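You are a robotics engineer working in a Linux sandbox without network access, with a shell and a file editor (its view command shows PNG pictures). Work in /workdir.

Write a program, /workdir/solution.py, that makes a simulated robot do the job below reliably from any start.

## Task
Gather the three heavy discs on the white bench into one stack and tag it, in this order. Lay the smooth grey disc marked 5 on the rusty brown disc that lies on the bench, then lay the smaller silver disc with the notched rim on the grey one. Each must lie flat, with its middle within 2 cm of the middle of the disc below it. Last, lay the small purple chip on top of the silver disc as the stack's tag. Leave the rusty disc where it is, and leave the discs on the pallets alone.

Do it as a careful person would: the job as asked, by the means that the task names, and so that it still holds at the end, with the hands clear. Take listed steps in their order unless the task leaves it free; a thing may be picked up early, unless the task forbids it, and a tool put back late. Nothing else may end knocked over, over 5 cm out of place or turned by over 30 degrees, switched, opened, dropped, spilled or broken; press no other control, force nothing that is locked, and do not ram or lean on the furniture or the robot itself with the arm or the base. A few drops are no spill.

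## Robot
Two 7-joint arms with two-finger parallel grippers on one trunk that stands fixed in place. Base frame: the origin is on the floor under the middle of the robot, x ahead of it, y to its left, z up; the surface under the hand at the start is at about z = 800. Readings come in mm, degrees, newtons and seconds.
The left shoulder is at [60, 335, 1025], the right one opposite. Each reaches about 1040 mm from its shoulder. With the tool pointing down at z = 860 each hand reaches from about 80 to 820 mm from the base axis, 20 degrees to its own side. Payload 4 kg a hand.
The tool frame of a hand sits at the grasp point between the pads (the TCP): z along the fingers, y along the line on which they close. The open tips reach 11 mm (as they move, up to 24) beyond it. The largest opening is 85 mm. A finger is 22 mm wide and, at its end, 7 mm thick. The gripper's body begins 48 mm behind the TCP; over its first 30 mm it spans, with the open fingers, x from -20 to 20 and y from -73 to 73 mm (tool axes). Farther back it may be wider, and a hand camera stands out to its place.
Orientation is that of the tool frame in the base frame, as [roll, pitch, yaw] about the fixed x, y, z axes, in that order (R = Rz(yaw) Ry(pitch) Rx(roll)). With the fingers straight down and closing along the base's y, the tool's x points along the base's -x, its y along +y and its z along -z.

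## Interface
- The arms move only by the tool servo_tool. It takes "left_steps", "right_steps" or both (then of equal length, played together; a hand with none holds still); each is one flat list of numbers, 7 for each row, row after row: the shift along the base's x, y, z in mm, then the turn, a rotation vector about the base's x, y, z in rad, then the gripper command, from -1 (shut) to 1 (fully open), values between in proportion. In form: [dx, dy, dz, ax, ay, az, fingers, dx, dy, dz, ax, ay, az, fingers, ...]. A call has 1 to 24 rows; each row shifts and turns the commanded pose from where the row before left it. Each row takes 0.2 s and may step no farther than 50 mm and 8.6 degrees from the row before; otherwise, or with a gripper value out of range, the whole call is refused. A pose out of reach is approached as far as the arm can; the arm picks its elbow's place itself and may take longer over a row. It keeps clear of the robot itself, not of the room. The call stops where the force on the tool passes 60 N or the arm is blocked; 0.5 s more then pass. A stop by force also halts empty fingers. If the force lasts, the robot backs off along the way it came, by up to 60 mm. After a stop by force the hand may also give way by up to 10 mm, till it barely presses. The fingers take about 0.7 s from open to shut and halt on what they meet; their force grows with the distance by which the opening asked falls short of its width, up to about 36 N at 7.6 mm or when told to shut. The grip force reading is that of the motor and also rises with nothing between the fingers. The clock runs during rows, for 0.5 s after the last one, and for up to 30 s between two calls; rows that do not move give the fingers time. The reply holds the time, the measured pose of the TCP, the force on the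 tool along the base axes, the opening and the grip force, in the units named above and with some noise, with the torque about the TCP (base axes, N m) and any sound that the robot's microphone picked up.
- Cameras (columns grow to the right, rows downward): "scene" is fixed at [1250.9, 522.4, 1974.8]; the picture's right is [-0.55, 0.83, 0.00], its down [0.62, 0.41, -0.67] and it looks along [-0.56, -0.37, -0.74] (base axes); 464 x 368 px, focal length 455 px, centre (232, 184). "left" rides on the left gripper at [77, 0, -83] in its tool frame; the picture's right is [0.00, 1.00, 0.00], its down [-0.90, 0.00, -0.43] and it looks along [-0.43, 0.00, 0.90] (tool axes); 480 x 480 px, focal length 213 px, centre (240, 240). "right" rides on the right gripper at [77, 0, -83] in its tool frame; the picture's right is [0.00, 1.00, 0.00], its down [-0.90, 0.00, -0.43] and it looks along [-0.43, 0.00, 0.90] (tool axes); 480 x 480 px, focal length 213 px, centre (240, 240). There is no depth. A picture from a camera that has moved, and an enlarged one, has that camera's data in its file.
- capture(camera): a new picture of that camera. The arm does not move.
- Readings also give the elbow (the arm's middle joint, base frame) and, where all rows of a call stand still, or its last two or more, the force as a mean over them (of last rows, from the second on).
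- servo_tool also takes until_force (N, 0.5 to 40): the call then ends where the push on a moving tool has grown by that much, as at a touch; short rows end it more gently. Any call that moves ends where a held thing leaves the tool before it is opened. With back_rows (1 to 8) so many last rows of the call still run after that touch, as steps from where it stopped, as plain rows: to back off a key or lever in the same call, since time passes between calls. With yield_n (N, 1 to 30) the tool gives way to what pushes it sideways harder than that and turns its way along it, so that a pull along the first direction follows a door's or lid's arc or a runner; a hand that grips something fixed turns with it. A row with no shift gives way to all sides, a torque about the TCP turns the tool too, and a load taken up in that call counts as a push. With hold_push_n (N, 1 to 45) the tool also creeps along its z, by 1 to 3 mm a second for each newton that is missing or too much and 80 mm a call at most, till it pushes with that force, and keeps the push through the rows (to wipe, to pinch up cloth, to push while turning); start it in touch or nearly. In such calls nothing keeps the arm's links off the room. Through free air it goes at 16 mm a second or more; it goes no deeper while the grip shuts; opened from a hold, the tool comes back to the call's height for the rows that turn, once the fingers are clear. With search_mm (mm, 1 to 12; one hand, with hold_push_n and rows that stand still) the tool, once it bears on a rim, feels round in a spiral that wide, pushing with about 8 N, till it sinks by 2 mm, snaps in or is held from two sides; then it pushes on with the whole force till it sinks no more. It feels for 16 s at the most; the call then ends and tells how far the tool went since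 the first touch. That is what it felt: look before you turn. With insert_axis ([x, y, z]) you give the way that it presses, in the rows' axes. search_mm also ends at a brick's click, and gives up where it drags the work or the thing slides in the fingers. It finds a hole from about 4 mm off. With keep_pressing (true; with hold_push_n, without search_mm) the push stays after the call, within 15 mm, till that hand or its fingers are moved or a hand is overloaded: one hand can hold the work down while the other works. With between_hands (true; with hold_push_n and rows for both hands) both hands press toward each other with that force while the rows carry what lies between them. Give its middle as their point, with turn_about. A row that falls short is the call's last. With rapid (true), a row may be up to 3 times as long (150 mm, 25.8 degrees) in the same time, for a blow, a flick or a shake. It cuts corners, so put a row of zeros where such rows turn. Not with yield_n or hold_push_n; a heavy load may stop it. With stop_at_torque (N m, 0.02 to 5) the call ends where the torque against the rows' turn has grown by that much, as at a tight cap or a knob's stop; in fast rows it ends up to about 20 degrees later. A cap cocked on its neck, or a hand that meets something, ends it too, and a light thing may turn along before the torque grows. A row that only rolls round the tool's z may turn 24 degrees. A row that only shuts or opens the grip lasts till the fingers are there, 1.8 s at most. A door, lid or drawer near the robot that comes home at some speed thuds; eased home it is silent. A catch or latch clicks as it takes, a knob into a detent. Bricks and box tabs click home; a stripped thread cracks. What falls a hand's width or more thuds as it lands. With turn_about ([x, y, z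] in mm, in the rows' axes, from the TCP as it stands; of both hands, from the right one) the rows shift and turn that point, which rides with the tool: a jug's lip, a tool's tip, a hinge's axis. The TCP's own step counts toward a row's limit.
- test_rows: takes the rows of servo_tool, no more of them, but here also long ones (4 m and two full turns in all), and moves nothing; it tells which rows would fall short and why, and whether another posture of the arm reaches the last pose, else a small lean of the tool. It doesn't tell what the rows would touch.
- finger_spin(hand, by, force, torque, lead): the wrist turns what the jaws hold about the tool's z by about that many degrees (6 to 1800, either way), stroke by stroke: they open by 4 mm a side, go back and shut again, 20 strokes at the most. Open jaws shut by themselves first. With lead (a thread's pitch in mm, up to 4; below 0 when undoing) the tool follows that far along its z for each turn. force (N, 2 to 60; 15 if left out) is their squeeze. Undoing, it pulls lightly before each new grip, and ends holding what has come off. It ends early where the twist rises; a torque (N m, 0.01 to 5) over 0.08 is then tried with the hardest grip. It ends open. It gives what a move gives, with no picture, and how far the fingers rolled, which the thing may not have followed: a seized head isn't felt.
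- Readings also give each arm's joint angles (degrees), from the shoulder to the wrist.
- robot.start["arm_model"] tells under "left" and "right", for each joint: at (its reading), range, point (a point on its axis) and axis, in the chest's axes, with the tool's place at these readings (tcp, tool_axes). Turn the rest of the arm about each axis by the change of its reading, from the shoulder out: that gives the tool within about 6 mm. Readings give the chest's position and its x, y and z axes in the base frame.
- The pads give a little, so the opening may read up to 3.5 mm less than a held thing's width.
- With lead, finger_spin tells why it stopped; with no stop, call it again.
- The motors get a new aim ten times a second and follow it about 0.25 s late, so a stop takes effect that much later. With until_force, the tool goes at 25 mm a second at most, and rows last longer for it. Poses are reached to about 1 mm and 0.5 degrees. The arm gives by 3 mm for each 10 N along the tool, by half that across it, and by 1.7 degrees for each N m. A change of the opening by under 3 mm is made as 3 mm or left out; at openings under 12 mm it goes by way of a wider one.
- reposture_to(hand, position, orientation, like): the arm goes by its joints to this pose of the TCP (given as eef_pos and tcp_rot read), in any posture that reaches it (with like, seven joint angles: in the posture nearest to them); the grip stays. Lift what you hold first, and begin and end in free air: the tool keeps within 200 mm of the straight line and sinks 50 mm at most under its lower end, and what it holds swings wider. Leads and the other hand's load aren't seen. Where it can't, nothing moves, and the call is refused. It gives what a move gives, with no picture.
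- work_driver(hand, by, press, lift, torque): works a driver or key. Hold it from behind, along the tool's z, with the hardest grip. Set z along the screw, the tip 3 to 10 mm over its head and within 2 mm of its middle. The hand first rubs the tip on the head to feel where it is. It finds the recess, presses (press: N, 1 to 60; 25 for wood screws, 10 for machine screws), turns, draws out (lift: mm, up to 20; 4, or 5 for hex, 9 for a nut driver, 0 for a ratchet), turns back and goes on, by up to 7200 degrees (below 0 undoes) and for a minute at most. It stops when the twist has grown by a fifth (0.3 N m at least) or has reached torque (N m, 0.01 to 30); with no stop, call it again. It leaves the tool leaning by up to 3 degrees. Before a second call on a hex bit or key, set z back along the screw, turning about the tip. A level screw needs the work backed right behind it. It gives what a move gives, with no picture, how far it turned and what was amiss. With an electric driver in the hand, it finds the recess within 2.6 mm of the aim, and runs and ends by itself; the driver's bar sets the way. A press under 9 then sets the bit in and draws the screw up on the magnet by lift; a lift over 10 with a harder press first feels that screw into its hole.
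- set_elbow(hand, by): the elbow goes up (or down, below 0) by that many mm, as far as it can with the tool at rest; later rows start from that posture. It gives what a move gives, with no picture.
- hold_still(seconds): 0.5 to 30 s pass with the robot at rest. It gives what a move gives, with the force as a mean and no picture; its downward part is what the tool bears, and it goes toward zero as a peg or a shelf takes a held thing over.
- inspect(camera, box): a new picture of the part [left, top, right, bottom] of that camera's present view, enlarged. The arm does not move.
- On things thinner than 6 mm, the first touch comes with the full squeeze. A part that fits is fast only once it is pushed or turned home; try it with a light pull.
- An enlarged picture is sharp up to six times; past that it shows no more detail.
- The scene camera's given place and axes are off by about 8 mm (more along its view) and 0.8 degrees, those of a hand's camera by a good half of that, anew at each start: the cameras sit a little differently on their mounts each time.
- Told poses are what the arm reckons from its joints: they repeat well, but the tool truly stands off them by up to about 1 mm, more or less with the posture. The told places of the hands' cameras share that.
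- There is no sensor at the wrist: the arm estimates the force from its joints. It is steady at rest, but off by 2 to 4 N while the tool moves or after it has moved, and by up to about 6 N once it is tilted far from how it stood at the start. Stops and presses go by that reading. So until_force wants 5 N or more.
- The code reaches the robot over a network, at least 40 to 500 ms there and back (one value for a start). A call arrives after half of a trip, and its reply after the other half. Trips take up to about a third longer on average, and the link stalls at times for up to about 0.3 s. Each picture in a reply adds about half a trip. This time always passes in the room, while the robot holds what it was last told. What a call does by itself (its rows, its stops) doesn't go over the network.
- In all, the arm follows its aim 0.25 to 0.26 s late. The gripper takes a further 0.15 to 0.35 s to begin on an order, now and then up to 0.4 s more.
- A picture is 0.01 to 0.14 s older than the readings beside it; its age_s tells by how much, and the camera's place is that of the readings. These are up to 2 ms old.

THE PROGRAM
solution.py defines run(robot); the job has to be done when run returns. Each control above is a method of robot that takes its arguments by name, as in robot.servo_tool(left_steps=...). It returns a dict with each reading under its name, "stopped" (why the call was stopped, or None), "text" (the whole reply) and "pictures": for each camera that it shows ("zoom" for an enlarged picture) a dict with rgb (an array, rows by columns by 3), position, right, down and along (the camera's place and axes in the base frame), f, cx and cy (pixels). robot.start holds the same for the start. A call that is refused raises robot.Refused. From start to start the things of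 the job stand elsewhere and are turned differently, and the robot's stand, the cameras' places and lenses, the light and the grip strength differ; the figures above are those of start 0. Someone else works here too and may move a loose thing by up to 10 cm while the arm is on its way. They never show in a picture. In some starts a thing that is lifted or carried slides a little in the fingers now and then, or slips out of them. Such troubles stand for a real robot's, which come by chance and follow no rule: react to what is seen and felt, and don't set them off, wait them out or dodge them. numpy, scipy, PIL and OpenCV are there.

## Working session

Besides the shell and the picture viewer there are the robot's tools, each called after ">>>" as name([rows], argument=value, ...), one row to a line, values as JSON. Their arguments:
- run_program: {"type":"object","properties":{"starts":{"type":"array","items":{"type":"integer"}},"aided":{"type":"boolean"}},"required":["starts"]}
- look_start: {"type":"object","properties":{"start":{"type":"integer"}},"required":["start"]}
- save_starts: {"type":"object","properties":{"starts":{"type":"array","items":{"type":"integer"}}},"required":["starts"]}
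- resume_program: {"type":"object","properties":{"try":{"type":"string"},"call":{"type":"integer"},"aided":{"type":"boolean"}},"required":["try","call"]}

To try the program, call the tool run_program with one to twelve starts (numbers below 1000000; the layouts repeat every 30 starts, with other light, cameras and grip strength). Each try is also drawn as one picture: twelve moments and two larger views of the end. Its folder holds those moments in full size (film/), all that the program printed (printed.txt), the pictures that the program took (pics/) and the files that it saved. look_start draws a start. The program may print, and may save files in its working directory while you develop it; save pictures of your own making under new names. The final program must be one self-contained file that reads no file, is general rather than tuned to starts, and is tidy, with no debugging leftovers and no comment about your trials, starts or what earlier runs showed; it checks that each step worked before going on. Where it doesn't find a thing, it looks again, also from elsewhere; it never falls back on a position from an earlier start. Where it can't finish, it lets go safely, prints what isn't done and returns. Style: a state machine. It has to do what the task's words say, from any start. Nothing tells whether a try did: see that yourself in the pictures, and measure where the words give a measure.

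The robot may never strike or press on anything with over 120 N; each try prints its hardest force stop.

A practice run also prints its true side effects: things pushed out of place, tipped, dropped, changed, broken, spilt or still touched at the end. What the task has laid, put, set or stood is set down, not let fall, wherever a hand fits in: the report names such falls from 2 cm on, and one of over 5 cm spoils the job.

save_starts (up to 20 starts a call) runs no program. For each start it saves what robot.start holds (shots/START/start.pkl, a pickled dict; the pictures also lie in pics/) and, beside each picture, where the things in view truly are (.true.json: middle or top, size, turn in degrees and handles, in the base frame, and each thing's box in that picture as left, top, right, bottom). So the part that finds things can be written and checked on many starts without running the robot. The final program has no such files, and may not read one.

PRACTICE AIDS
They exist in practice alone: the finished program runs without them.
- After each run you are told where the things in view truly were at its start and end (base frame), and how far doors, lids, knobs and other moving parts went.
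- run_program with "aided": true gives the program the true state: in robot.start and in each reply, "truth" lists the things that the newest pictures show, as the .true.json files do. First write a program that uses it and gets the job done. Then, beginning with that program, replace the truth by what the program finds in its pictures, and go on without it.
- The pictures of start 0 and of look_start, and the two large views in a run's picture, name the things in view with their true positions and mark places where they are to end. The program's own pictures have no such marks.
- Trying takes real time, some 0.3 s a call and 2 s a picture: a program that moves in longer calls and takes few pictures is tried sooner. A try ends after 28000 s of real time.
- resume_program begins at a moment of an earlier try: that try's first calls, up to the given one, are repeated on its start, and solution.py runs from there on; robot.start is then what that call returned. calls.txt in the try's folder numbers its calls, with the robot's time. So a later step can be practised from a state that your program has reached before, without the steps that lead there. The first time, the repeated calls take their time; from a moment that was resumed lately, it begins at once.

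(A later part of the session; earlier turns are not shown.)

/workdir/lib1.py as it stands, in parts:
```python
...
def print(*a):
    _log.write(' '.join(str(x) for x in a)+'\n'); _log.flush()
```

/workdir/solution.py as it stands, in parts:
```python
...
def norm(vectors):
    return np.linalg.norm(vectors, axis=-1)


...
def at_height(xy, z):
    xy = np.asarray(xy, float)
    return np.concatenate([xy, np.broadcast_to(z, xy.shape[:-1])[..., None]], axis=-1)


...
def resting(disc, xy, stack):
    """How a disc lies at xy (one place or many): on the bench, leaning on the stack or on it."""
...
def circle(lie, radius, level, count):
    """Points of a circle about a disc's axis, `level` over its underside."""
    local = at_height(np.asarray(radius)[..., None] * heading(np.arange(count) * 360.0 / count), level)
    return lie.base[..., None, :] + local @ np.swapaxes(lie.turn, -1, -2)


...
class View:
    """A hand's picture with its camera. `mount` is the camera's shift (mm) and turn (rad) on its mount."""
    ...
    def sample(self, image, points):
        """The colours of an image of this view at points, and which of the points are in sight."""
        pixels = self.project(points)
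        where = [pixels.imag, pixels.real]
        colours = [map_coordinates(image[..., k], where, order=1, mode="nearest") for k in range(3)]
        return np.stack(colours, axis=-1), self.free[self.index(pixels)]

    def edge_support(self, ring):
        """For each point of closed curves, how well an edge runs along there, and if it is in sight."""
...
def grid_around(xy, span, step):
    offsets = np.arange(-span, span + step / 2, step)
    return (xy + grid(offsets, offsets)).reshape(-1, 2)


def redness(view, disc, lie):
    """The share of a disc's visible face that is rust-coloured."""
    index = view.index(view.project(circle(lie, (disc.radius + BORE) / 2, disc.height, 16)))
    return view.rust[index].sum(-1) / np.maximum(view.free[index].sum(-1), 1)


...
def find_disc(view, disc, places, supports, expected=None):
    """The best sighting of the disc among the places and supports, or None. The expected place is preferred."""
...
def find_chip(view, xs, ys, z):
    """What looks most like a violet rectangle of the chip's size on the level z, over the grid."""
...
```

```bash
cd /workdir && cat > off.py <<'E'
import pickle, json, sys, os, numpy as np
from multiprocessing import Pool
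import solution as S
def one(s):
    st=pickle.load(open(f'shots/{s}/start.pkl','rb'))
    out=[]
    for side in ('left','right'):
        v=S.View(st['pictures'][side])
        T={t['name']:t for t in json.load(open(f'shots/{s}/pics/000_{side}.true.json'))['things']}
        for name,d in (('rusty disc',S.RUSTY),('steel disc',S.GREY),('turned disc',S.SILVER)):
            if name not in T: continue
            xy=np.array(T[name]['centre'][:2])
            seen=v.edge_support(S.circle(S.resting(d,xy,None),d.radius,d.height,24))[1].mean()
            if seen<0.7: continue
            sg=S.find_disc(v,d,S.grid_around(xy,140.,4.),[None])
            red=float(S.redness(v,d,S.resting(d,xy,None)))
            out.append((s,side,name,seen,None if sg is None else round(float(sg.score),2),None if sg is None else round(float(S.norm(sg.xy-xy)),1),round(red,2)))
        if 'plastic chip' in T:
            xy=np.array(T['plastic chip']['centre'][:2])
            ok=v.sample(v.rgb,S.at_height(S.grid_around(xy,30.,15.),803.))[1].all()
            if ok:
                a=np.arange(-170.,170.,2.)
                c=S.find_chip(v,xy[0]+a,xy[1]+a,800.)
                out.append((s,side,'chip',1,round(float(c.score),2),round(float(S.norm(c.xy-xy)),1),0))
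    return out
if __name__=='__main__':
    ss=sorted(os.listdir('shots'),key=int)
    with Pool(4) as p: R=sum(p.map(one,ss),[])
    for n in ('rusty disc','steel disc','turned disc','chip'):
        r=[x for x in R if x[2]==n]
        print(n,len(r),'missing',[x for x in r if x[4] is None])
        r=[x for x in r if x[4] is not None]
        print('  lowest',sorted(r,key=lambda x:x[4])[:4])
        print('  farthest',sorted(r,key=lambda x:-x[5])[:3])
        print('  red range',min(x[6] for x in r),max(x[6] for x in r))
E
time python3 off.py
```

```text
rusty disc 57 missing []
  lowest [('0', 'left', 'rusty disc', np.float64(0.7916666666666666), 0.79, 3.9, 1.0), ('500009', 'left', 'rusty disc', np.float64(1.0), 0.8, 1.4, 1.0), ('500006', 'left', 'rusty disc', np.float64(1.0), 0.82, 4.2, 1.0), ('8', 'left', 'rusty disc', np.float64(1.0), 0.83, 2.1, 1.0)]
  farthest [('5', 'left', 'rusty disc', np.float64(0.7083333333333334), 0.88, 12.7, 1.0), ('14', 'right', 'rusty disc', np.float64(0.7083333333333334), 0.89, 12.2, 1.0), ('500009', 'right', 'rusty disc', np.float64(0.9583333333333334), 0.83, 11.9, 1.0)]
  red range 1.0 1.0
steel disc 50 missing []
  lowest [('500003', 'right', 'steel disc', np.float64(0.8333333333333334), 0.46, 8.6, 0.0), ('22', 'right', 'steel disc', np.float64(0.75), 0.47, 11.1, 0.0), ('1', 'right', 'steel disc', np.float64(0.8333333333333334), 0.56, 5.2, 0.0), ('500007', 'right', 'steel disc', np.float64(0.9166666666666666), 0.57, 4.6, 0.0)]
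  farthest [('22', 'right', 'steel disc', np.float64(0.75), 0.47, 11.1, 0.0), ('500018', 'left', 'steel disc', np.float64(0.7083333333333334), 0.8, 10.0, 0.0), ('24', 'right', 'steel disc', np.float64(1.0), 0.74, 9.9, 0.0)]
  red range 0.0 0.0
turned disc 19 missing []
  lowest [('500007', 'right', 'turned disc', np.float64(0.8333333333333334), 0.44, 6.3, 0.0), ('500014', 'right', 'turned disc', np.float64(0.7083333333333334), 0.48, 14.5, 0.0), ('19', 'right', 'turned disc', np.float64(1.0), 0.49, 10.7, 0.0), ('500003', 'right', 'turned disc', np.float64(0.875), 0.53, 7.4, 0.0)]
  farthest [('500014', 'right', 'turned disc', np.float64(0.7083333333333334), 0.48, 14.5, 0.0), ('19', 'right', 'turned disc', np.float64(1.0), 0.49, 10.7, 0.0), ('20', 'right', 'turned disc', np.float64(1.0), 0.57, 9.1, 0.0)]
  red range 0.0 0.0
chip 23 missing []
  lowest [('15', 'left', 'chip', 1, 0.59, 17.0, 0), ('500005', 'left', 'chip', 1, 0.64, 4.0, 0), ('500001', 'left', 'chip', 1, 0.68, 6.3, 0), ('500019', 'left', 'chip', 1, 0.68, 2.8, 0)]
  farthest [('15', 'left', 'chip', 1, 0.59, 17.0, 0), ('500015', 'left', 'chip', 1, 0.82, 16.5, 0), ('5', 'left', 'chip', 1, 0.82, 10.8, 0)]
  red range 0 0
real	0m12.839s
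user	0m21.630s
sys	0m1.411s
```

>>> run_program(starts=[287662,519895,129251,653663,593678,7849,665524,131006,610603,699842,602950,946389])

```text
start 287662: the program ran to its end; ended at 256 s after 137 calls; force stops 0; side effects: none; picture: runs/032_start287662/film.png
truly, at the start (base frame, mm): steel disc middle [623.0, -196.0, 809.0], turned -100.0 degrees; rusty disc middle [590.0, 95.0, 809.0], turned -37.0 degrees; turned disc middle [584.0, -466.0, 808.0], turned 84.0 degrees; plastic chip middle [494.0, 348.0, 801.0], turned 61.0 degrees
truly, at the end (base frame, mm): steel disc middle [591.0, 98.0, 828.0], turned -98.0 degrees; rusty disc middle [590.0, 95.0, 809.0], turned -37.0 degrees; turned disc middle [592.0, 99.0, 845.0], turned 81.0 degrees; plastic chip middle [580.0, 134.0, 854.0], turned 60.0 degrees; bore plug middle [530.0, 640.0, 857.0], turned -90.0 degrees; lot card middle [480.0, -730.0, 800.0], its own corners [[439.0, -669.0, 800.0], [445.0, -795.0, 800.0], [521.0, -792.0, 800.0], [514.0, -665.0, 801.0]], 100% lying open; brush pot middle [520.0, 770.0, 855.0], turned -90.0 degrees; magnet knob middle [691.0, 701.0, 833.0], turned to -55.0 degrees (shut -55.0, open 55.0); ink pad middle [600.0, -740.0, 808.0], turned 0.0 degrees; demagnetiser switch middle [709.0, -711.0, 839.0], turned to 8.0 degrees (shut 8.0, open -8.0); hand magnet middle [730.0, 700.0, 868.0], turned -90.0 degrees
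truly, parts that move: demagnetiser switch turns from 8 (shut) to -8 (open) degrees: 8 at the start, 8 to 8 on the way, 8 at the end; magnet knob turns from -55 (shut) to 55 (open) degrees: -55 at the start, -55 to -55 on the way, -55 at the end
The discs are stacked and tagged.

start 519895: the program ran to its end; ended at 256 s after 139 calls; force stops 0; side effects: none; picture: runs/032_start519895/film.png
truly, at the start (base frame, mm): steel disc middle [657.0, -99.0, 809.0], turned 179.0 degrees; rusty disc middle [537.0, 128.0, 809.0], turned 104.0 degrees; turned disc middle [595.0, -412.0, 808.0], turned 150.0 degrees; plastic chip middle [648.0, 606.0, 801.0], turned 25.0 degrees
truly, at the end (base frame, mm): steel disc middle [536.0, 131.0, 828.0], turned 179.0 degrees; rusty disc middle [537.0, 128.0, 809.0], turned 104.0 degrees; turned disc middle [538.0, 132.0, 845.0], turned 147.0 degrees; plastic chip middle [547.0, 168.0, 854.0], turned 24.0 degrees; bore plug middle [530.0, 690.0, 857.0], turned -90.0 degrees; lot card middle [480.0, -680.0, 800.0], its own corners [[439.0, -619.0, 800.0], [445.0, -745.0, 800.0], [521.0, -742.0, 800.0], [514.0, -615.0, 801.0]], 100% lying open; ink pad middle [600.0, -690.0, 808.0], turned 0.0 degrees; demagnetiser switch middle [709.0, -661.0, 839.0], turned to 8.0 degrees (shut 8.0, open -8.0); oiling brush middle [520.0, 848.0, 909.0], turned -90.0 degrees; brush pot middle [520.0, 820.0, 855.0], turned -90.0 degrees
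truly, parts that move: demagnetiser switch turns from 8 (shut) to -8 (open) degrees: 8 at the start, 8 to 8 on the way, 8 at the end; magnet knob turns from -55 (shut) to 55 (open) degrees: -55 at the start, -55 to -55 on the way, -55 at the end
The discs are stacked and tagged.

start 129251: the program ran to its end; ended at 612 s after 319 calls; force stops 0; side effects: none; picture: runs/032_start129251/film.png
truly, at the start (base frame, mm): steel disc middle [608.0, -112.0, 809.0], turned 66.0 degrees; rusty disc middle [521.0, 164.0, 809.0], turned 97.0 degrees; turned disc middle [533.0, -369.0, 808.0], turned 86.0 degrees; plastic chip middle [649.0, 432.0, 801.0], turned 149.0 degrees
truly, at the end (base frame, mm): steel disc middle [520.0, 164.0, 828.0], turned 64.0 degrees; rusty disc middle [521.0, 165.0, 809.0], turned 97.0 degrees; turned disc middle [521.0, 163.0, 845.0], turned 82.0 degrees; plastic chip middle [537.0, 196.0, 854.0], turned 150.0 degrees; lot card middle [480.0, -630.0, 800.0], its own corners [[439.0, -569.0, 800.0], [445.0, -695.0, 800.0], [521.0, -692.0, 800.0], [515.0, -565.0, 801.0]], 100% lying open; ink pad middle [600.0, -640.0, 808.0], turned 0.0 degrees; demagnetiser switch middle [709.0, -611.0, 839.0], turned to 8.0 degrees (shut 8.0, open -8.0); lot card middle [480.0, -790.0, 801.0], its own corners [[444.0, -725.0, 800.0], [440.0, -852.0, 800.0], [516.0, -855.0, 800.0], [520.0, -728.0, 800.0]], 100% lying open
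truly, parts that move: demagnetiser switch turns from 8 (shut) to -8 (open) degrees: 8 at the start, 8 to 8 on the way, 8 at the end
The discs are stacked and tagged.

start 653663: the program ran to its end; ended at 320 s after 168 calls; force stops 0; side effects: none; picture: runs/032_start653663/film.png
truly, at the start (base frame, mm): steel disc middle [598.0, -174.0, 809.0], turned -83.0 degrees; rusty disc middle [654.0, 140.0, 809.0], turned -154.0 degrees; turned disc middle [555.0, -491.0, 808.0], turned 176.0 degrees; plastic chip middle [714.0, 444.0, 801.0], turned -84.0 degrees
truly, at the end (base frame, mm): steel disc middle [652.0, 140.0, 828.0], turned -80.0 degrees; rusty disc middle [654.0, 140.0, 809.0], turned -154.0 degrees; turned disc middle [649.0, 140.0, 845.0], turned 178.0 degrees; plastic chip middle [655.0, 177.0, 854.0], turned -84.0 degrees; bore plug middle [580.0, 690.0, 857.0], turned -90.0 degrees; lot card middle [530.0, -680.0, 800.0], its own corners [[489.0, -619.0, 800.0], [495.0, -745.0, 800.0], [571.0, -742.0, 800.0], [564.0, -615.0, 801.0]], 100% lying open; ink pad middle [650.0, -690.0, 808.0], turned 0.0 degrees; oiling brush middle [570.0, 848.0, 909.0], turned -90.0 degrees; brush pot middle [570.0, 820.0, 855.0], turned -90.0 degrees
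truly, parts that move: magnet knob turns from -55 (shut) to 55 (open) degrees: -55 at the start, -55 to -55 on the way, -55 at the end
Setback: the chip slipped out.
The discs are stacked and tagged.

start 593678: the program ran to its end; ended at 292 s after 146 calls; force stops 0; side effects: none; picture: runs/032_start593678/film.png
truly, at the start (base frame, mm): steel disc middle [558.0, -161.0, 809.0], turned 15.0 degrees; rusty disc middle [534.0, 118.0, 809.0], turned -149.0 degrees; turned disc middle [544.0, -480.0, 808.0], turned 113.0 degrees; plastic chip middle [700.0, 369.0, 801.0], turned 113.0 degrees
truly, at the end (base frame, mm): steel disc middle [542.0, 115.0, 828.0], turned 13.0 degrees; rusty disc middle [535.0, 119.0, 809.0], turned -149.0 degrees; turned disc middle [546.0, 116.0, 845.0], turned 112.0 degrees; plastic chip middle [567.0, 144.0, 854.0], turned 114.0 degrees; lot card middle [430.0, -680.0, 800.0], its own corners [[389.0, -619.0, 800.0], [395.0, -745.0, 800.0], [471.0, -742.0, 800.0], [464.0, -615.0, 801.0]], 100% lying open; demagnetiser switch middle [659.0, -661.0, 839.0], turned to 8.0 degrees (shut 8.0, open -8.0); ink pad middle [550.0, -690.0, 808.0], turned 0.0 degrees; magnet knob middle [642.0, 751.0, 833.0], turned to -55.0 degrees (shut -55.0, open 55.0); hand magnet middle [680.0, 750.0, 868.0], turned -90.0 degrees
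truly, parts that move: magnet knob turns from -55 (shut) to 55 (open) degrees: -55 at the start, -55 to -55 on the way, -55 at the end; demagnetiser switch turns from 8 (shut) to -8 (open) degrees: 8 at the start, 8 to 8 on the way, 8 at the end
The discs are stacked and tagged.

start 7849: the program ran to its end; ended at 264 s after 146 calls; force stops 0; side effects: none; picture: runs/032_start7849/film.png
truly, at the start (base frame, mm): steel disc middle [631.0, -90.0, 809.0], turned 94.0 degrees; rusty disc middle [608.0, 162.0, 809.0], turned 44.0 degrees; turned disc middle [474.0, -402.0, 808.0], turned -156.0 degrees; plastic chip middle [535.0, 421.0, 801.0], turned -147.0 degrees
truly, at the end (base frame, mm): steel disc middle [610.0, 161.0, 828.0], turned 94.0 degrees; rusty disc middle [608.0, 162.0, 809.0], turned 44.0 degrees; turned disc middle [616.0, 166.0, 845.0], turned -157.0 degrees; plastic chip middle [603.0, 199.0, 854.0], turned -147.0 degrees; bore plug middle [480.0, 690.0, 857.0], turned -90.0 degrees; lot card middle [430.0, -680.0, 800.0], its own corners [[389.0, -619.0, 800.0], [395.0, -745.0, 800.0], [471.0, -742.0, 800.0], [464.0, -615.0, 801.0]], 100% lying open; demagnetiser switch middle [659.0, -661.0, 839.0], turned to 8.0 degrees (shut 8.0, open -8.0); ink pad middle [550.0, -690.0, 808.0], turned 0.0 degrees
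truly, parts that move: magnet knob turns from -55 (shut) to 55 (open) degrees: -55 at the start, -55 to -55 on the way, -55 at the end; demagnetiser switch turns from 8 (shut) to -8 (open) degrees: 8 at the start, 8 to 8 on the way, 8 at the end
The discs are stacked and tagged.

start 665524: the program ran to its end; ended at 343 s after 162 calls; force stops 0; side effects: none; picture: runs/032_start665524/film.png
truly, at the start (base frame, mm): steel disc middle [652.0, -152.0, 809.0], turned -77.0 degrees; rusty disc middle [623.0, 160.0, 809.0], turned -177.0 degrees; turned disc middle [545.0, -499.0, 808.0], turned -7.0 degrees; plastic chip middle [716.0, 552.0, 801.0], turned -24.0 degrees
truly, at the end (base frame, mm): steel disc middle [622.0, 159.0, 828.0], turned -77.0 degrees; rusty disc middle [624.0, 160.0, 809.0], turned -176.0 degrees; turned disc middle [620.0, 157.0, 845.0], turned -8.0 degrees; plastic chip middle [628.0, 193.0, 854.0], turned -24.0 degrees; bore plug middle [530.0, 690.0, 857.0], turned -90.0 degrees; lot card middle [480.0, -680.0, 800.0], its own corners [[439.0, -619.0, 800.0], [445.0, -745.0, 800.0], [521.0, -742.0, 800.0], [514.0, -615.0, 801.0]], 100% lying open; ink pad middle [600.0, -690.0, 808.0], turned 0.0 degrees; demagnetiser switch middle [709.0, -661.0, 839.0], turned to 8.0 degrees (shut 8.0, open -8.0); oiling brush middle [520.0, 848.0, 909.0], turned -90.0 degrees; brush pot middle [520.0, 820.0, 855.0], turned -90.0 degrees
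truly, parts that move: demagnetiser switch turns from 8 (shut) to -8 (open) degrees: 8 at the start, 8 to 8 on the way, 8 at the end; magnet knob turns from -55 (shut) to 55 (open) degrees: -55 at the start, -55 to -55 on the way, -55 at the end; scale power key slides from 0 (shut) to 4 (open) mm: -0 at the start, -0 to -0 on the way, -0 at the end
Setback: the fingers did not come down beside the chip.
The discs are stacked and tagged.

start 131006: the program ran to its end; ended at 316 s after 181 calls; force stops 0; side effects: none; picture: runs/032_start131006/film.png
truly, at the start (base frame, mm): steel disc middle [671.0, -146.0, 809.0], turned -35.0 degrees; rusty disc middle [533.0, 133.0, 809.0], turned -82.0 degrees; turned disc middle [586.0, -497.0, 808.0], turned -165.0 degrees; plastic chip middle [517.0, 357.0, 801.0], turned 133.0 degrees
truly, at the end (base frame, mm): steel disc middle [537.0, 133.0, 828.0], turned -40.0 degrees; rusty disc middle [533.0, 135.0, 809.0], turned -82.0 degrees; turned disc middle [539.0, 133.0, 845.0], turned -161.0 degrees; plastic chip middle [543.0, 168.0, 854.0], turned 153.0 degrees; bore plug middle [530.0, 690.0, 857.0], turned -90.0 degrees; lot card middle [480.0, -680.0, 800.0], its own corners [[439.0, -619.0, 800.0], [445.0, -745.0, 800.0], [521.0, -741.0, 800.0], [515.0, -615.0, 801.0]], 100% lying open; ink pad middle [600.0, -690.0, 808.0], turned 0.0 degrees; demagnetiser switch middle [710.0, -661.0, 839.0], turned to 8.0 degrees (shut 8.0, open -8.0); brush pot middle [520.0, 820.0, 855.0], turned -90.0 degrees
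truly, parts that move: demagnetiser switch turns from 8 (shut) to -8 (open) degrees: 8 at the start, 8 to 8 on the way, 8 at the end
Setback: the fingers did not close on the chip.
Setback: the chip slipped out.
The discs are stacked and tagged.

start 610603: the program ran to its end; ended at 271 s after 141 calls; force stops 0; side effects: none; picture: runs/032_start610603/film.png
truly, at the start (base frame, mm): steel disc middle [584.0, -118.0, 809.0], turned 28.0 degrees; rusty disc middle [557.0, 162.0, 809.0], turned 93.0 degrees; turned disc middle [613.0, -417.0, 808.0], turned -165.0 degrees; plastic chip middle [562.0, 367.0, 801.0], turned -136.0 degrees
truly, at the end (base frame, mm): steel disc middle [561.0, 161.0, 828.0], turned 27.0 degrees; rusty disc middle [557.0, 162.0, 809.0], turned 93.0 degrees; turned disc middle [565.0, 162.0, 845.0], turned -169.0 degrees; plastic chip middle [563.0, 197.0, 854.0], turned -135.0 degrees; lot card middle [530.0, -680.0, 800.0], its own corners [[489.0, -619.0, 800.0], [495.0, -745.0, 800.0], [571.0, -741.0, 800.0], [565.0, -615.0, 801.0]], 100% lying open; ink pad middle [650.0, -690.0, 808.0], turned 0.0 degrees
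The discs are stacked and tagged.

start 699842: the program ran to its end; ended at 315 s after 138 calls; force stops 0; side effects: none; picture: runs/032_start699842/film.png
truly, at the start (base frame, mm): steel disc middle [678.0, -163.0, 809.0], turned -178.0 degrees; rusty disc middle [531.0, 123.0, 809.0], turned 116.0 degrees; turned disc middle [553.0, -440.0, 808.0], turned -105.0 degrees; plastic chip middle [767.0, 471.0, 801.0], turned 142.0 degrees
truly, at the end (base frame, mm): steel disc middle [532.0, 125.0, 828.0], turned -175.0 degrees; rusty disc middle [531.0, 123.0, 809.0], turned 116.0 degrees; turned disc middle [533.0, 126.0, 845.0], turned -103.0 degrees; plastic chip middle [553.0, 156.0, 854.0], turned 141.0 degrees; bore plug middle [530.0, 690.0, 857.0], turned -90.0 degrees; lot card middle [480.0, -680.0, 800.0], its own corners [[439.0, -619.0, 800.0], [445.0, -745.0, 800.0], [521.0, -742.0, 800.0], [514.0, -615.0, 801.0]], 100% lying open; ink pad middle [600.0, -690.0, 808.0], turned 0.0 degrees; demagnetiser switch middle [709.0, -661.0, 839.0], turned to 8.0 degrees (shut 8.0, open -8.0); oiling brush middle [520.0, 848.0, 909.0], turned -90.0 degrees; brush pot middle [520.0, 820.0, 855.0], turned -90.0 degrees
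truly, parts that move: demagnetiser switch turns from 8 (shut) to -8 (open) degrees: 8 at the start, 8 to 8 on the way, 8 at the end; magnet knob turns from -55 (shut) to 55 (open) degrees: -55 at the start, -55 to -55 on the way, -55 at the end
The discs are stacked and tagged.

start 602950: the program ran to its end; ended at 272 s after 142 calls; force stops 0; side effects: none; picture: runs/032_start602950/film.png
truly, at the start (base frame, mm): steel disc middle [518.0, -189.0, 809.0], turned -129.0 degrees; rusty disc middle [559.0, 125.0, 809.0], turned 36.0 degrees; turned disc middle [538.0, -507.0, 808.0], turned 175.0 degrees; plastic chip middle [640.0, 432.0, 801.0], turned -80.0 degrees
truly, at the end (base frame, mm): steel disc middle [560.0, 126.0, 828.0], turned -130.0 degrees; rusty disc middle [559.0, 125.0, 809.0], turned 36.0 degrees; turned disc middle [565.0, 126.0, 845.0], turned 174.0 degrees; plastic chip middle [575.0, 162.0, 854.0], turned -81.0 degrees; bore plug middle [530.0, 640.0, 857.0], turned -90.0 degrees; lot card middle [480.0, -730.0, 800.0], its own corners [[439.0, -669.0, 800.0], [445.0, -795.0, 800.0], [521.0, -792.0, 800.0], [514.0, -665.0, 801.0]], 100% lying open; ink pad middle [600.0, -740.0, 808.0], turned 0.0 degrees; demagnetiser switch middle [709.0, -711.0, 839.0], turned to 8.0 degrees (shut 8.0, open -8.0); hand magnet middle [730.0, 700.0, 868.0], turned -90.0 degrees
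truly, parts that move: magnet knob turns from -55 (shut) to 55 (open) degrees: -55 at the start, -55 to -55 on the way, -55 at the end; demagnetiser switch turns from 8 (shut) to -8 (open) degrees: 8 at the start, 8 to 8 on the way, 8 at the end
The discs are stacked and tagged.

start 946389: the program ran to its end; ended at 375 s after 206 calls; force stops 0; side effects: none; picture: runs/032_start946389/film.png
truly, at the start (base frame, mm): steel disc middle [749.0, -136.0, 809.0], turned -157.0 degrees; rusty disc middle [680.0, 120.0, 809.0], turned -90.0 degrees; turned disc middle [729.0, -410.0, 808.0], turned 16.0 degrees; plastic chip middle [520.0, 375.0, 801.0], turned -70.0 degrees
truly, at the end (base frame, mm): steel disc middle [681.0, 118.0, 828.0], turned -158.0 degrees; rusty disc middle [680.0, 120.0, 809.0], turned -90.0 degrees; turned disc middle [680.0, 116.0, 845.0], turned 15.0 degrees; plastic chip middle [666.0, 150.0, 854.0], turned -76.0 degrees; lot card middle [530.0, -680.0, 800.0], its own corners [[489.0, -619.0, 800.0], [495.0, -745.0, 800.0], [571.0, -742.0, 800.0], [564.0, -615.0, 801.0]], 100% lying open; ink pad middle [650.0, -690.0, 808.0], turned 0.0 degrees; demagnetiser switch middle [759.0, -661.0, 839.0], turned to 8.0 degrees (shut 8.0, open -8.0)
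truly, parts that move: demagnetiser switch turns from 8 (shut) to -8 (open) degrees: 8 at the start, 8 to 8 on the way, 8 at the end; magnet knob turns from -55 (shut) to 55 (open) degrees: -55 at the start, -55 to -55 on the way, -55 at the end
Setback: the fingers did not come down beside the chip.
The discs are stacked and tagged.
```

View /workdir/runs/032_start129251/film.png

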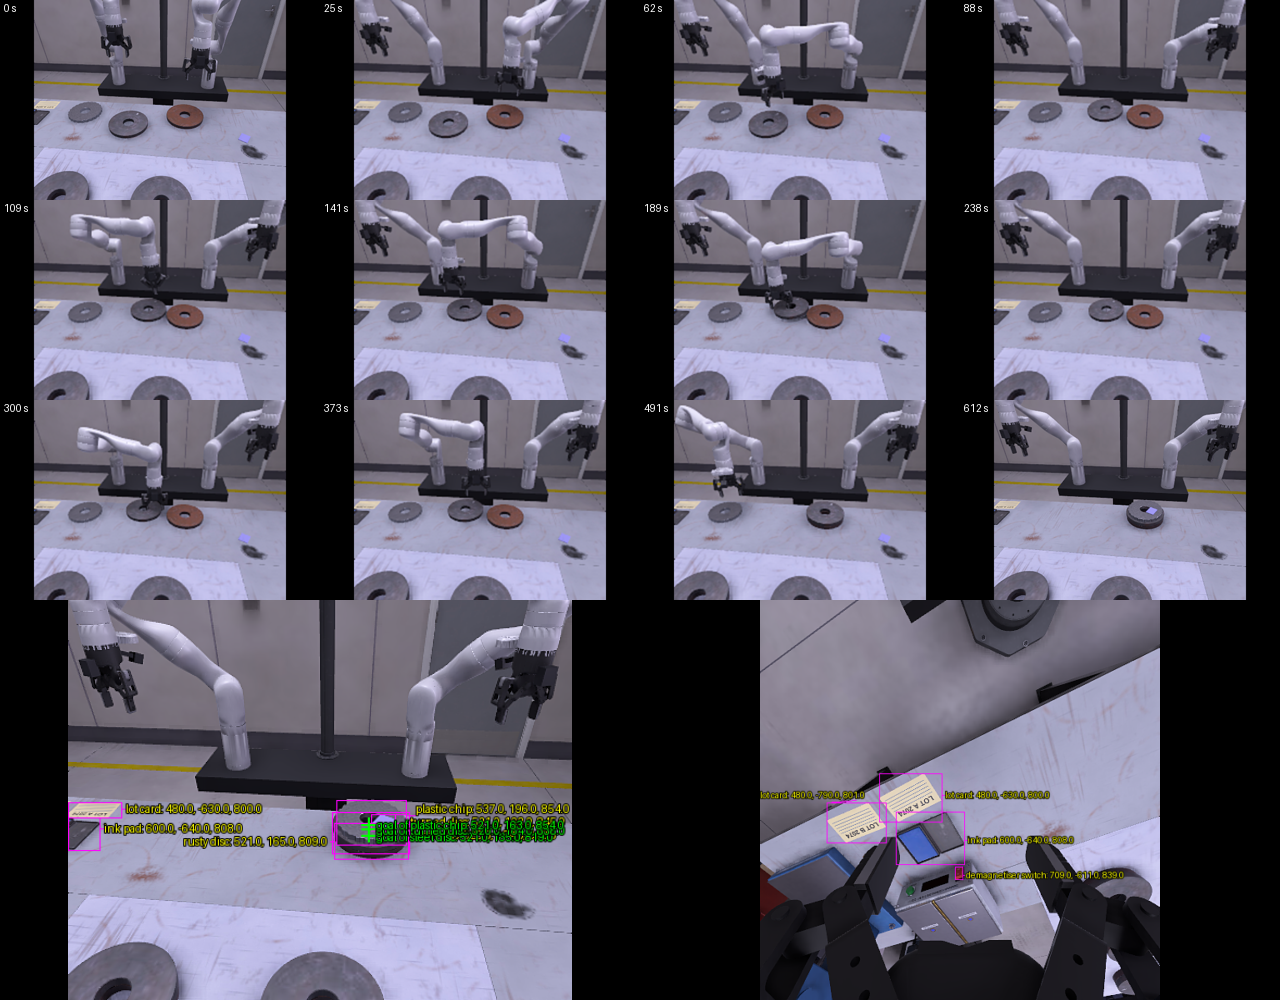

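```bash
cd /workdir && ls runs/032_start129251 runs/032_start129251/pics | tr '\n' ' '; grep -n capture runs/032_start129251/calls.txt | tr '\n' ';'; cat src/z_debug.py; cat build.sh
```

```text
runs/032_start129251: calls.txt film film.png pics printed.txt solution.py  runs/032_start129251/pics: 000_left.json 000_left.png 000_right.json 000_right.png 000_scene.json 000_scene.png 005_left.json 005_left.png 009_right.json 009_right.png 013_left.json 013_left.png 015_left.json 015_left.png 018_left.json 018_left.png 020_left.json 020_left.png 023_left.json 023_left.png 027_right.json 027_right.png 029_right.json 029_right.png 031_right.json 031_right.png 034_right.json 034_right.png 036_right.json 036_right.png 042_left.json 042_left.png 057_left.json 057_left.png 063_right.json 063_right.png 078_right.json 078_right.png 082_left.json 082_left.png 097_left.json 097_left.png 102_right.json 102_right.png 115_right.json 115_right.png 120_left.json 120_left.png 134_left.json 134_left.png 139_right.json 139_right.png 150_right.json 150_right.png 155_left.json 155_left.png 168_left.json 168_left.png 173_right.json 173_right.png 183_right.json 183_right.png 185_right.json 185_right.png 196_right.json 196_right.png 201_left.json 201_left.png 214_left.json 214_left.png 219_right.json 219_right.png 230_right.json 230_right.png 233_right.json 233_right.png 246_right.json 246_right.png 250_left.json 250_left.png 263_left.json 263_left.png 267_right.json 267_right.png 281_right.json 281_right.png 283_right.json 283_right.png 297_right.json 297_right.png 301_right.json 301_right.png 314_right.json 314_right.png 317_right.json 317_right.png 329_right.json 329_right.png 331_right.json 331_right.png 345_right.json 345_right.png 349_left.json 349_left.png 363_left.json 363_left.png 4:4 8.5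 s capture;7:7 12.8 s capture;10:10 21.9 s capture;12:12 23.5 s capture;14:14 25.2 s capture;16:16 28.6 s capture;18:18 32.1 s capture;21:21 39.5 s capture;23:23 41.3 s capture;25:25 43.1 s capture;27:27 46.6 s capture;29:29 50.1 s capture;33:33 62.1 s capture;45:45 83.0 s capture;49:49 92.8 s capture;61:61 112.5 s capture;64:64 122.0 s capture;76:76 142.7 s capture;80:80 153.8 s capture;91:91 172.7 s capture;95:95 183.6 s capture;107:107 204.4 s capture;111:111 215.0 s capture;121:121 232.2 s capture;125:125 243.0 s capture;137:137 262.8 s capture;141:141 274.0 s capture;150:150 290.2 s capture;152:152 293.2 s capture;162:162 311.3 s capture;166:166 321.6 s capture;178:178 342.5 s capture;182:182 352.8 s capture;193:193 370.1 s capture;195:195 372.9 s capture;207:207 395.3 s capture;211:211 405.5 s capture;223:223 426.0 s capture;227:227 435.8 s capture;240:240 459.1 s capture;242:242 461.2 s capture;255:255 483.4 s capture;258:258 491.2 s capture;271:271 516.6 s capture;273:273 523.3 s capture;285:285 547.4 s capture;287:287 549.6 s capture;300:300 575.1 s capture;303:303 583.8 s capture;317:317 606.7 s capture;

# ================= debug harness
import pickle as _pk, time as _tm, traceback as _tb
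_log=open('log.txt','w')
def L(*a): _log.write(' '.join(str(x) for x in a)+'\n'); _log.flush()
_f=lambda v,n=0:','.join('%.*f'%(n,x) for x in np.ravel(v))
_NAMES={'rusty disc':'rusty disc','grey disc':'steel disc','silver disc':'turned disc'}
_T={}; _VIEWS=[]; _last={}
def _truth(r):
    for t in r.get('truth') or []:
        if t['centre'][0]<900 and t['name'] in (*_NAMES.values(),'plastic chip'): t.setdefault('tilt',0); _T[t['name']]=t
_note=Arm.note
def note(s,reply):
    _last['r']=reply; aim=getattr(s,'aim',None); r=_note(s,reply)
    if aim is not None and (s.gripping or r or s.pose.xyz[2]<890):
        L('      %s t%.0f p %s e %s er %s F %s T %s g %.1f/%.0f q %s'%(s.side[0],reply['t'],_f(s.pose.xyz,1),_f(s.pose.xyz-aim.xyz,1),_f(Rotation.from_matrix(s.pose.turn@aim.turn.T).as_rotvec(degrees=True),1),_f(s.force),_f(reply[s.side+'_torque'],1),s.gap,reply[s.side+'_finger_force'],_f(reply[s.side+'_joint angles'])),(r or '')[:110])
        if PEEK and s.gripping:
            _truth(s.robot.capture(camera='scene')); L('         truth',*['%s %s t%s'%(k[:3],_f(t['centre']),t['tilt']) for k,t in _T.items()])
    return r
Arm.note=note
def look(s):
    r=s.robot.capture(camera=s.side); _truth(r); v=View(r['pictures'][s.side],s.mount)
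    _VIEWS.append(dict(pic=r['pictures'][s.side],side=s.side,mount=s.mount,truth=dict(_T),state=_last.get('s')))
    L('    look',len(_VIEWS)-1,s.side,_f(s.pose.xyz),'q',_f(_last['r'][s.side+'_joint angles']),*['| %s %s t%s'%(k[:3],_f(t['centre']),t['tilt']) for k,t in _T.items()]); return v
Arm.look=look
_track=Job.track_disc
def track_disc(s,view,disc):
    r=_track(s,view,disc); t=_T.get(_NAMES[disc.name])
    if r:
        lie=resting(disc,r.xy,r.support); c=lie.base+lie.turn[:,2]*disc.height/2
        L('      saw',disc.name[:4],'%.2f'%r.score,_f(r.xy),'err',t and _f(c-t['centre'],1))
    else: L('      MISS',disc.name)
    return r
Job.track_disc=track_disc
_sc=Job.search_chip
def search_chip(s,*a):
    r=_sc(s,*a); t=_T.get('plastic chip')
    L('      chip',r and ('%.2f'%r.score,_f(r.xy),r.z,r.yaw,t and (_f(r.xy-t['centre'][:2]),round(float(wrap(2*(r.yaw-t['yaw']))/2))))); return r
Job.search_chip=search_chip
_sb=Job.search_bench
def search_bench(s,views):
    r=_sb(s,views); L('      bench',s.edge,*['%s %s'%(k[:4],v and '%.2f %s'%(v.score,_f(v.xy))) for k,v in r.items()]); return r
Job.search_bench=search_bench
_fm=fit_mount
def fit_mount(*a):
    m,sc=_fm(*a); L('      mount',_f(m[:3],1),_f(np.degrees(m[3:]),2),'scatter %.2f'%sc); return m,sc
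_fu=find_upright_chip
def find_upright_chip(*a):
    r=_fu(*a); L('      upright',r,_T.get('plastic chip')); return r
_take=Job.take
def take(s,plan):
    if plan: L('    plan',plan.grip.arm.side,'side %.0f lean %.0f'%(plan.grip.side,np.degrees(np.arcsin(norm(plan.grip.turn[:2,2])))),plan.count,'%.1f'%plan.cost)
    return _take(s,plan)
Job.take=take
def _wrap(name):
    fn=getattr(Job,name)
    def w(s):
        _last['s']=name; L(name.upper(),s.stacked,'t%.0f'%_last['r']['t'],*['%s %s'%(d.name[:4],_f(p)) for d,p in s.places.items()])
        try: return fn(s)
        except Exception as e:
            L('  !!',repr(e)[:300])
            if not isinstance(e,Setback): L(_tb.format_exc())
            raise
    w.__name__=name; setattr(Job,name,w)
for _n in 'survey calibrate stage lean slide centre pick_chip lay_chip topple_chip recover finish'.split(): _wrap(_n)
_run=run
def run(robot):
    _truth(robot.start)
    try: _run(robot)
    finally: _pk.dump(_VIEWS,open('views.pkl','wb'))
#!/bin/bash
cd /workdir
cat src/a_head.py src/b_vision.py src/c_arm.py src/d_plan.py src/e_job.py > final.py
if [ "$1" = final ]; then cp final.py solution.py; else (cat final.py src/z_debug.py; echo "PEEK=${1:-0}") > solution.py; fi
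python3 -c "import ast;ast.parse(open('solution.py').read())" && wc -l final.py
```

```bash
cd /workdir && cp solution.py cand_032.py && cp -r src src_bak_032 && ./build.sh 0
```

```text
1130 final.py
```

>>> run_program(starts=[129251], aided=true)

```text
start 129251: the program ran to its end; ended at 403 s after 212 calls; force stops 0; side effects: none; picture: runs/033_start129251/film.png
truly, at the start (base frame, mm): steel disc middle [608.0, -112.0, 809.0], turned 66.0 degrees; rusty disc middle [521.0, 164.0, 809.0], turned 97.0 degrees; turned disc middle [533.0, -369.0, 808.0], turned 86.0 degrees; plastic chip middle [649.0, 432.0, 801.0], turned 149.0 degrees
truly, at the end (base frame, mm): steel disc middle [519.0, 164.0, 828.0], turned 67.0 degrees; rusty disc middle [521.0, 164.0, 809.0], turned 97.0 degrees; turned disc middle [522.0, 162.0, 845.0], turned 82.0 degrees; plastic chip middle [537.0, 193.0, 854.0], turned 150.0 degrees; lot card middle [480.0, -630.0, 800.0], its own corners [[439.0, -569.0, 800.0], [445.0, -695.0, 800.0], [521.0, -692.0, 800.0], [515.0, -565.0, 801.0]], 100% lying open; ink pad middle [600.0, -640.0, 808.0], turned 0.0 degrees; demagnetiser switch middle [709.0, -611.0, 839.0], turned to 8.0 degrees (shut 8.0, open -8.0); lot card middle [480.0, -790.0, 801.0], its own corners [[444.0, -725.0, 800.0], [440.0, -852.0, 800.0], [516.0, -855.0, 800.0], [520.0, -728.0, 800.0]], 100% lying open
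truly, parts that move: demagnetiser switch turns from 8 (shut) to -8 (open) degrees: 8 at the start, 8 to 8 on the way, 8 at the end
The discs are stacked and tagged.
```

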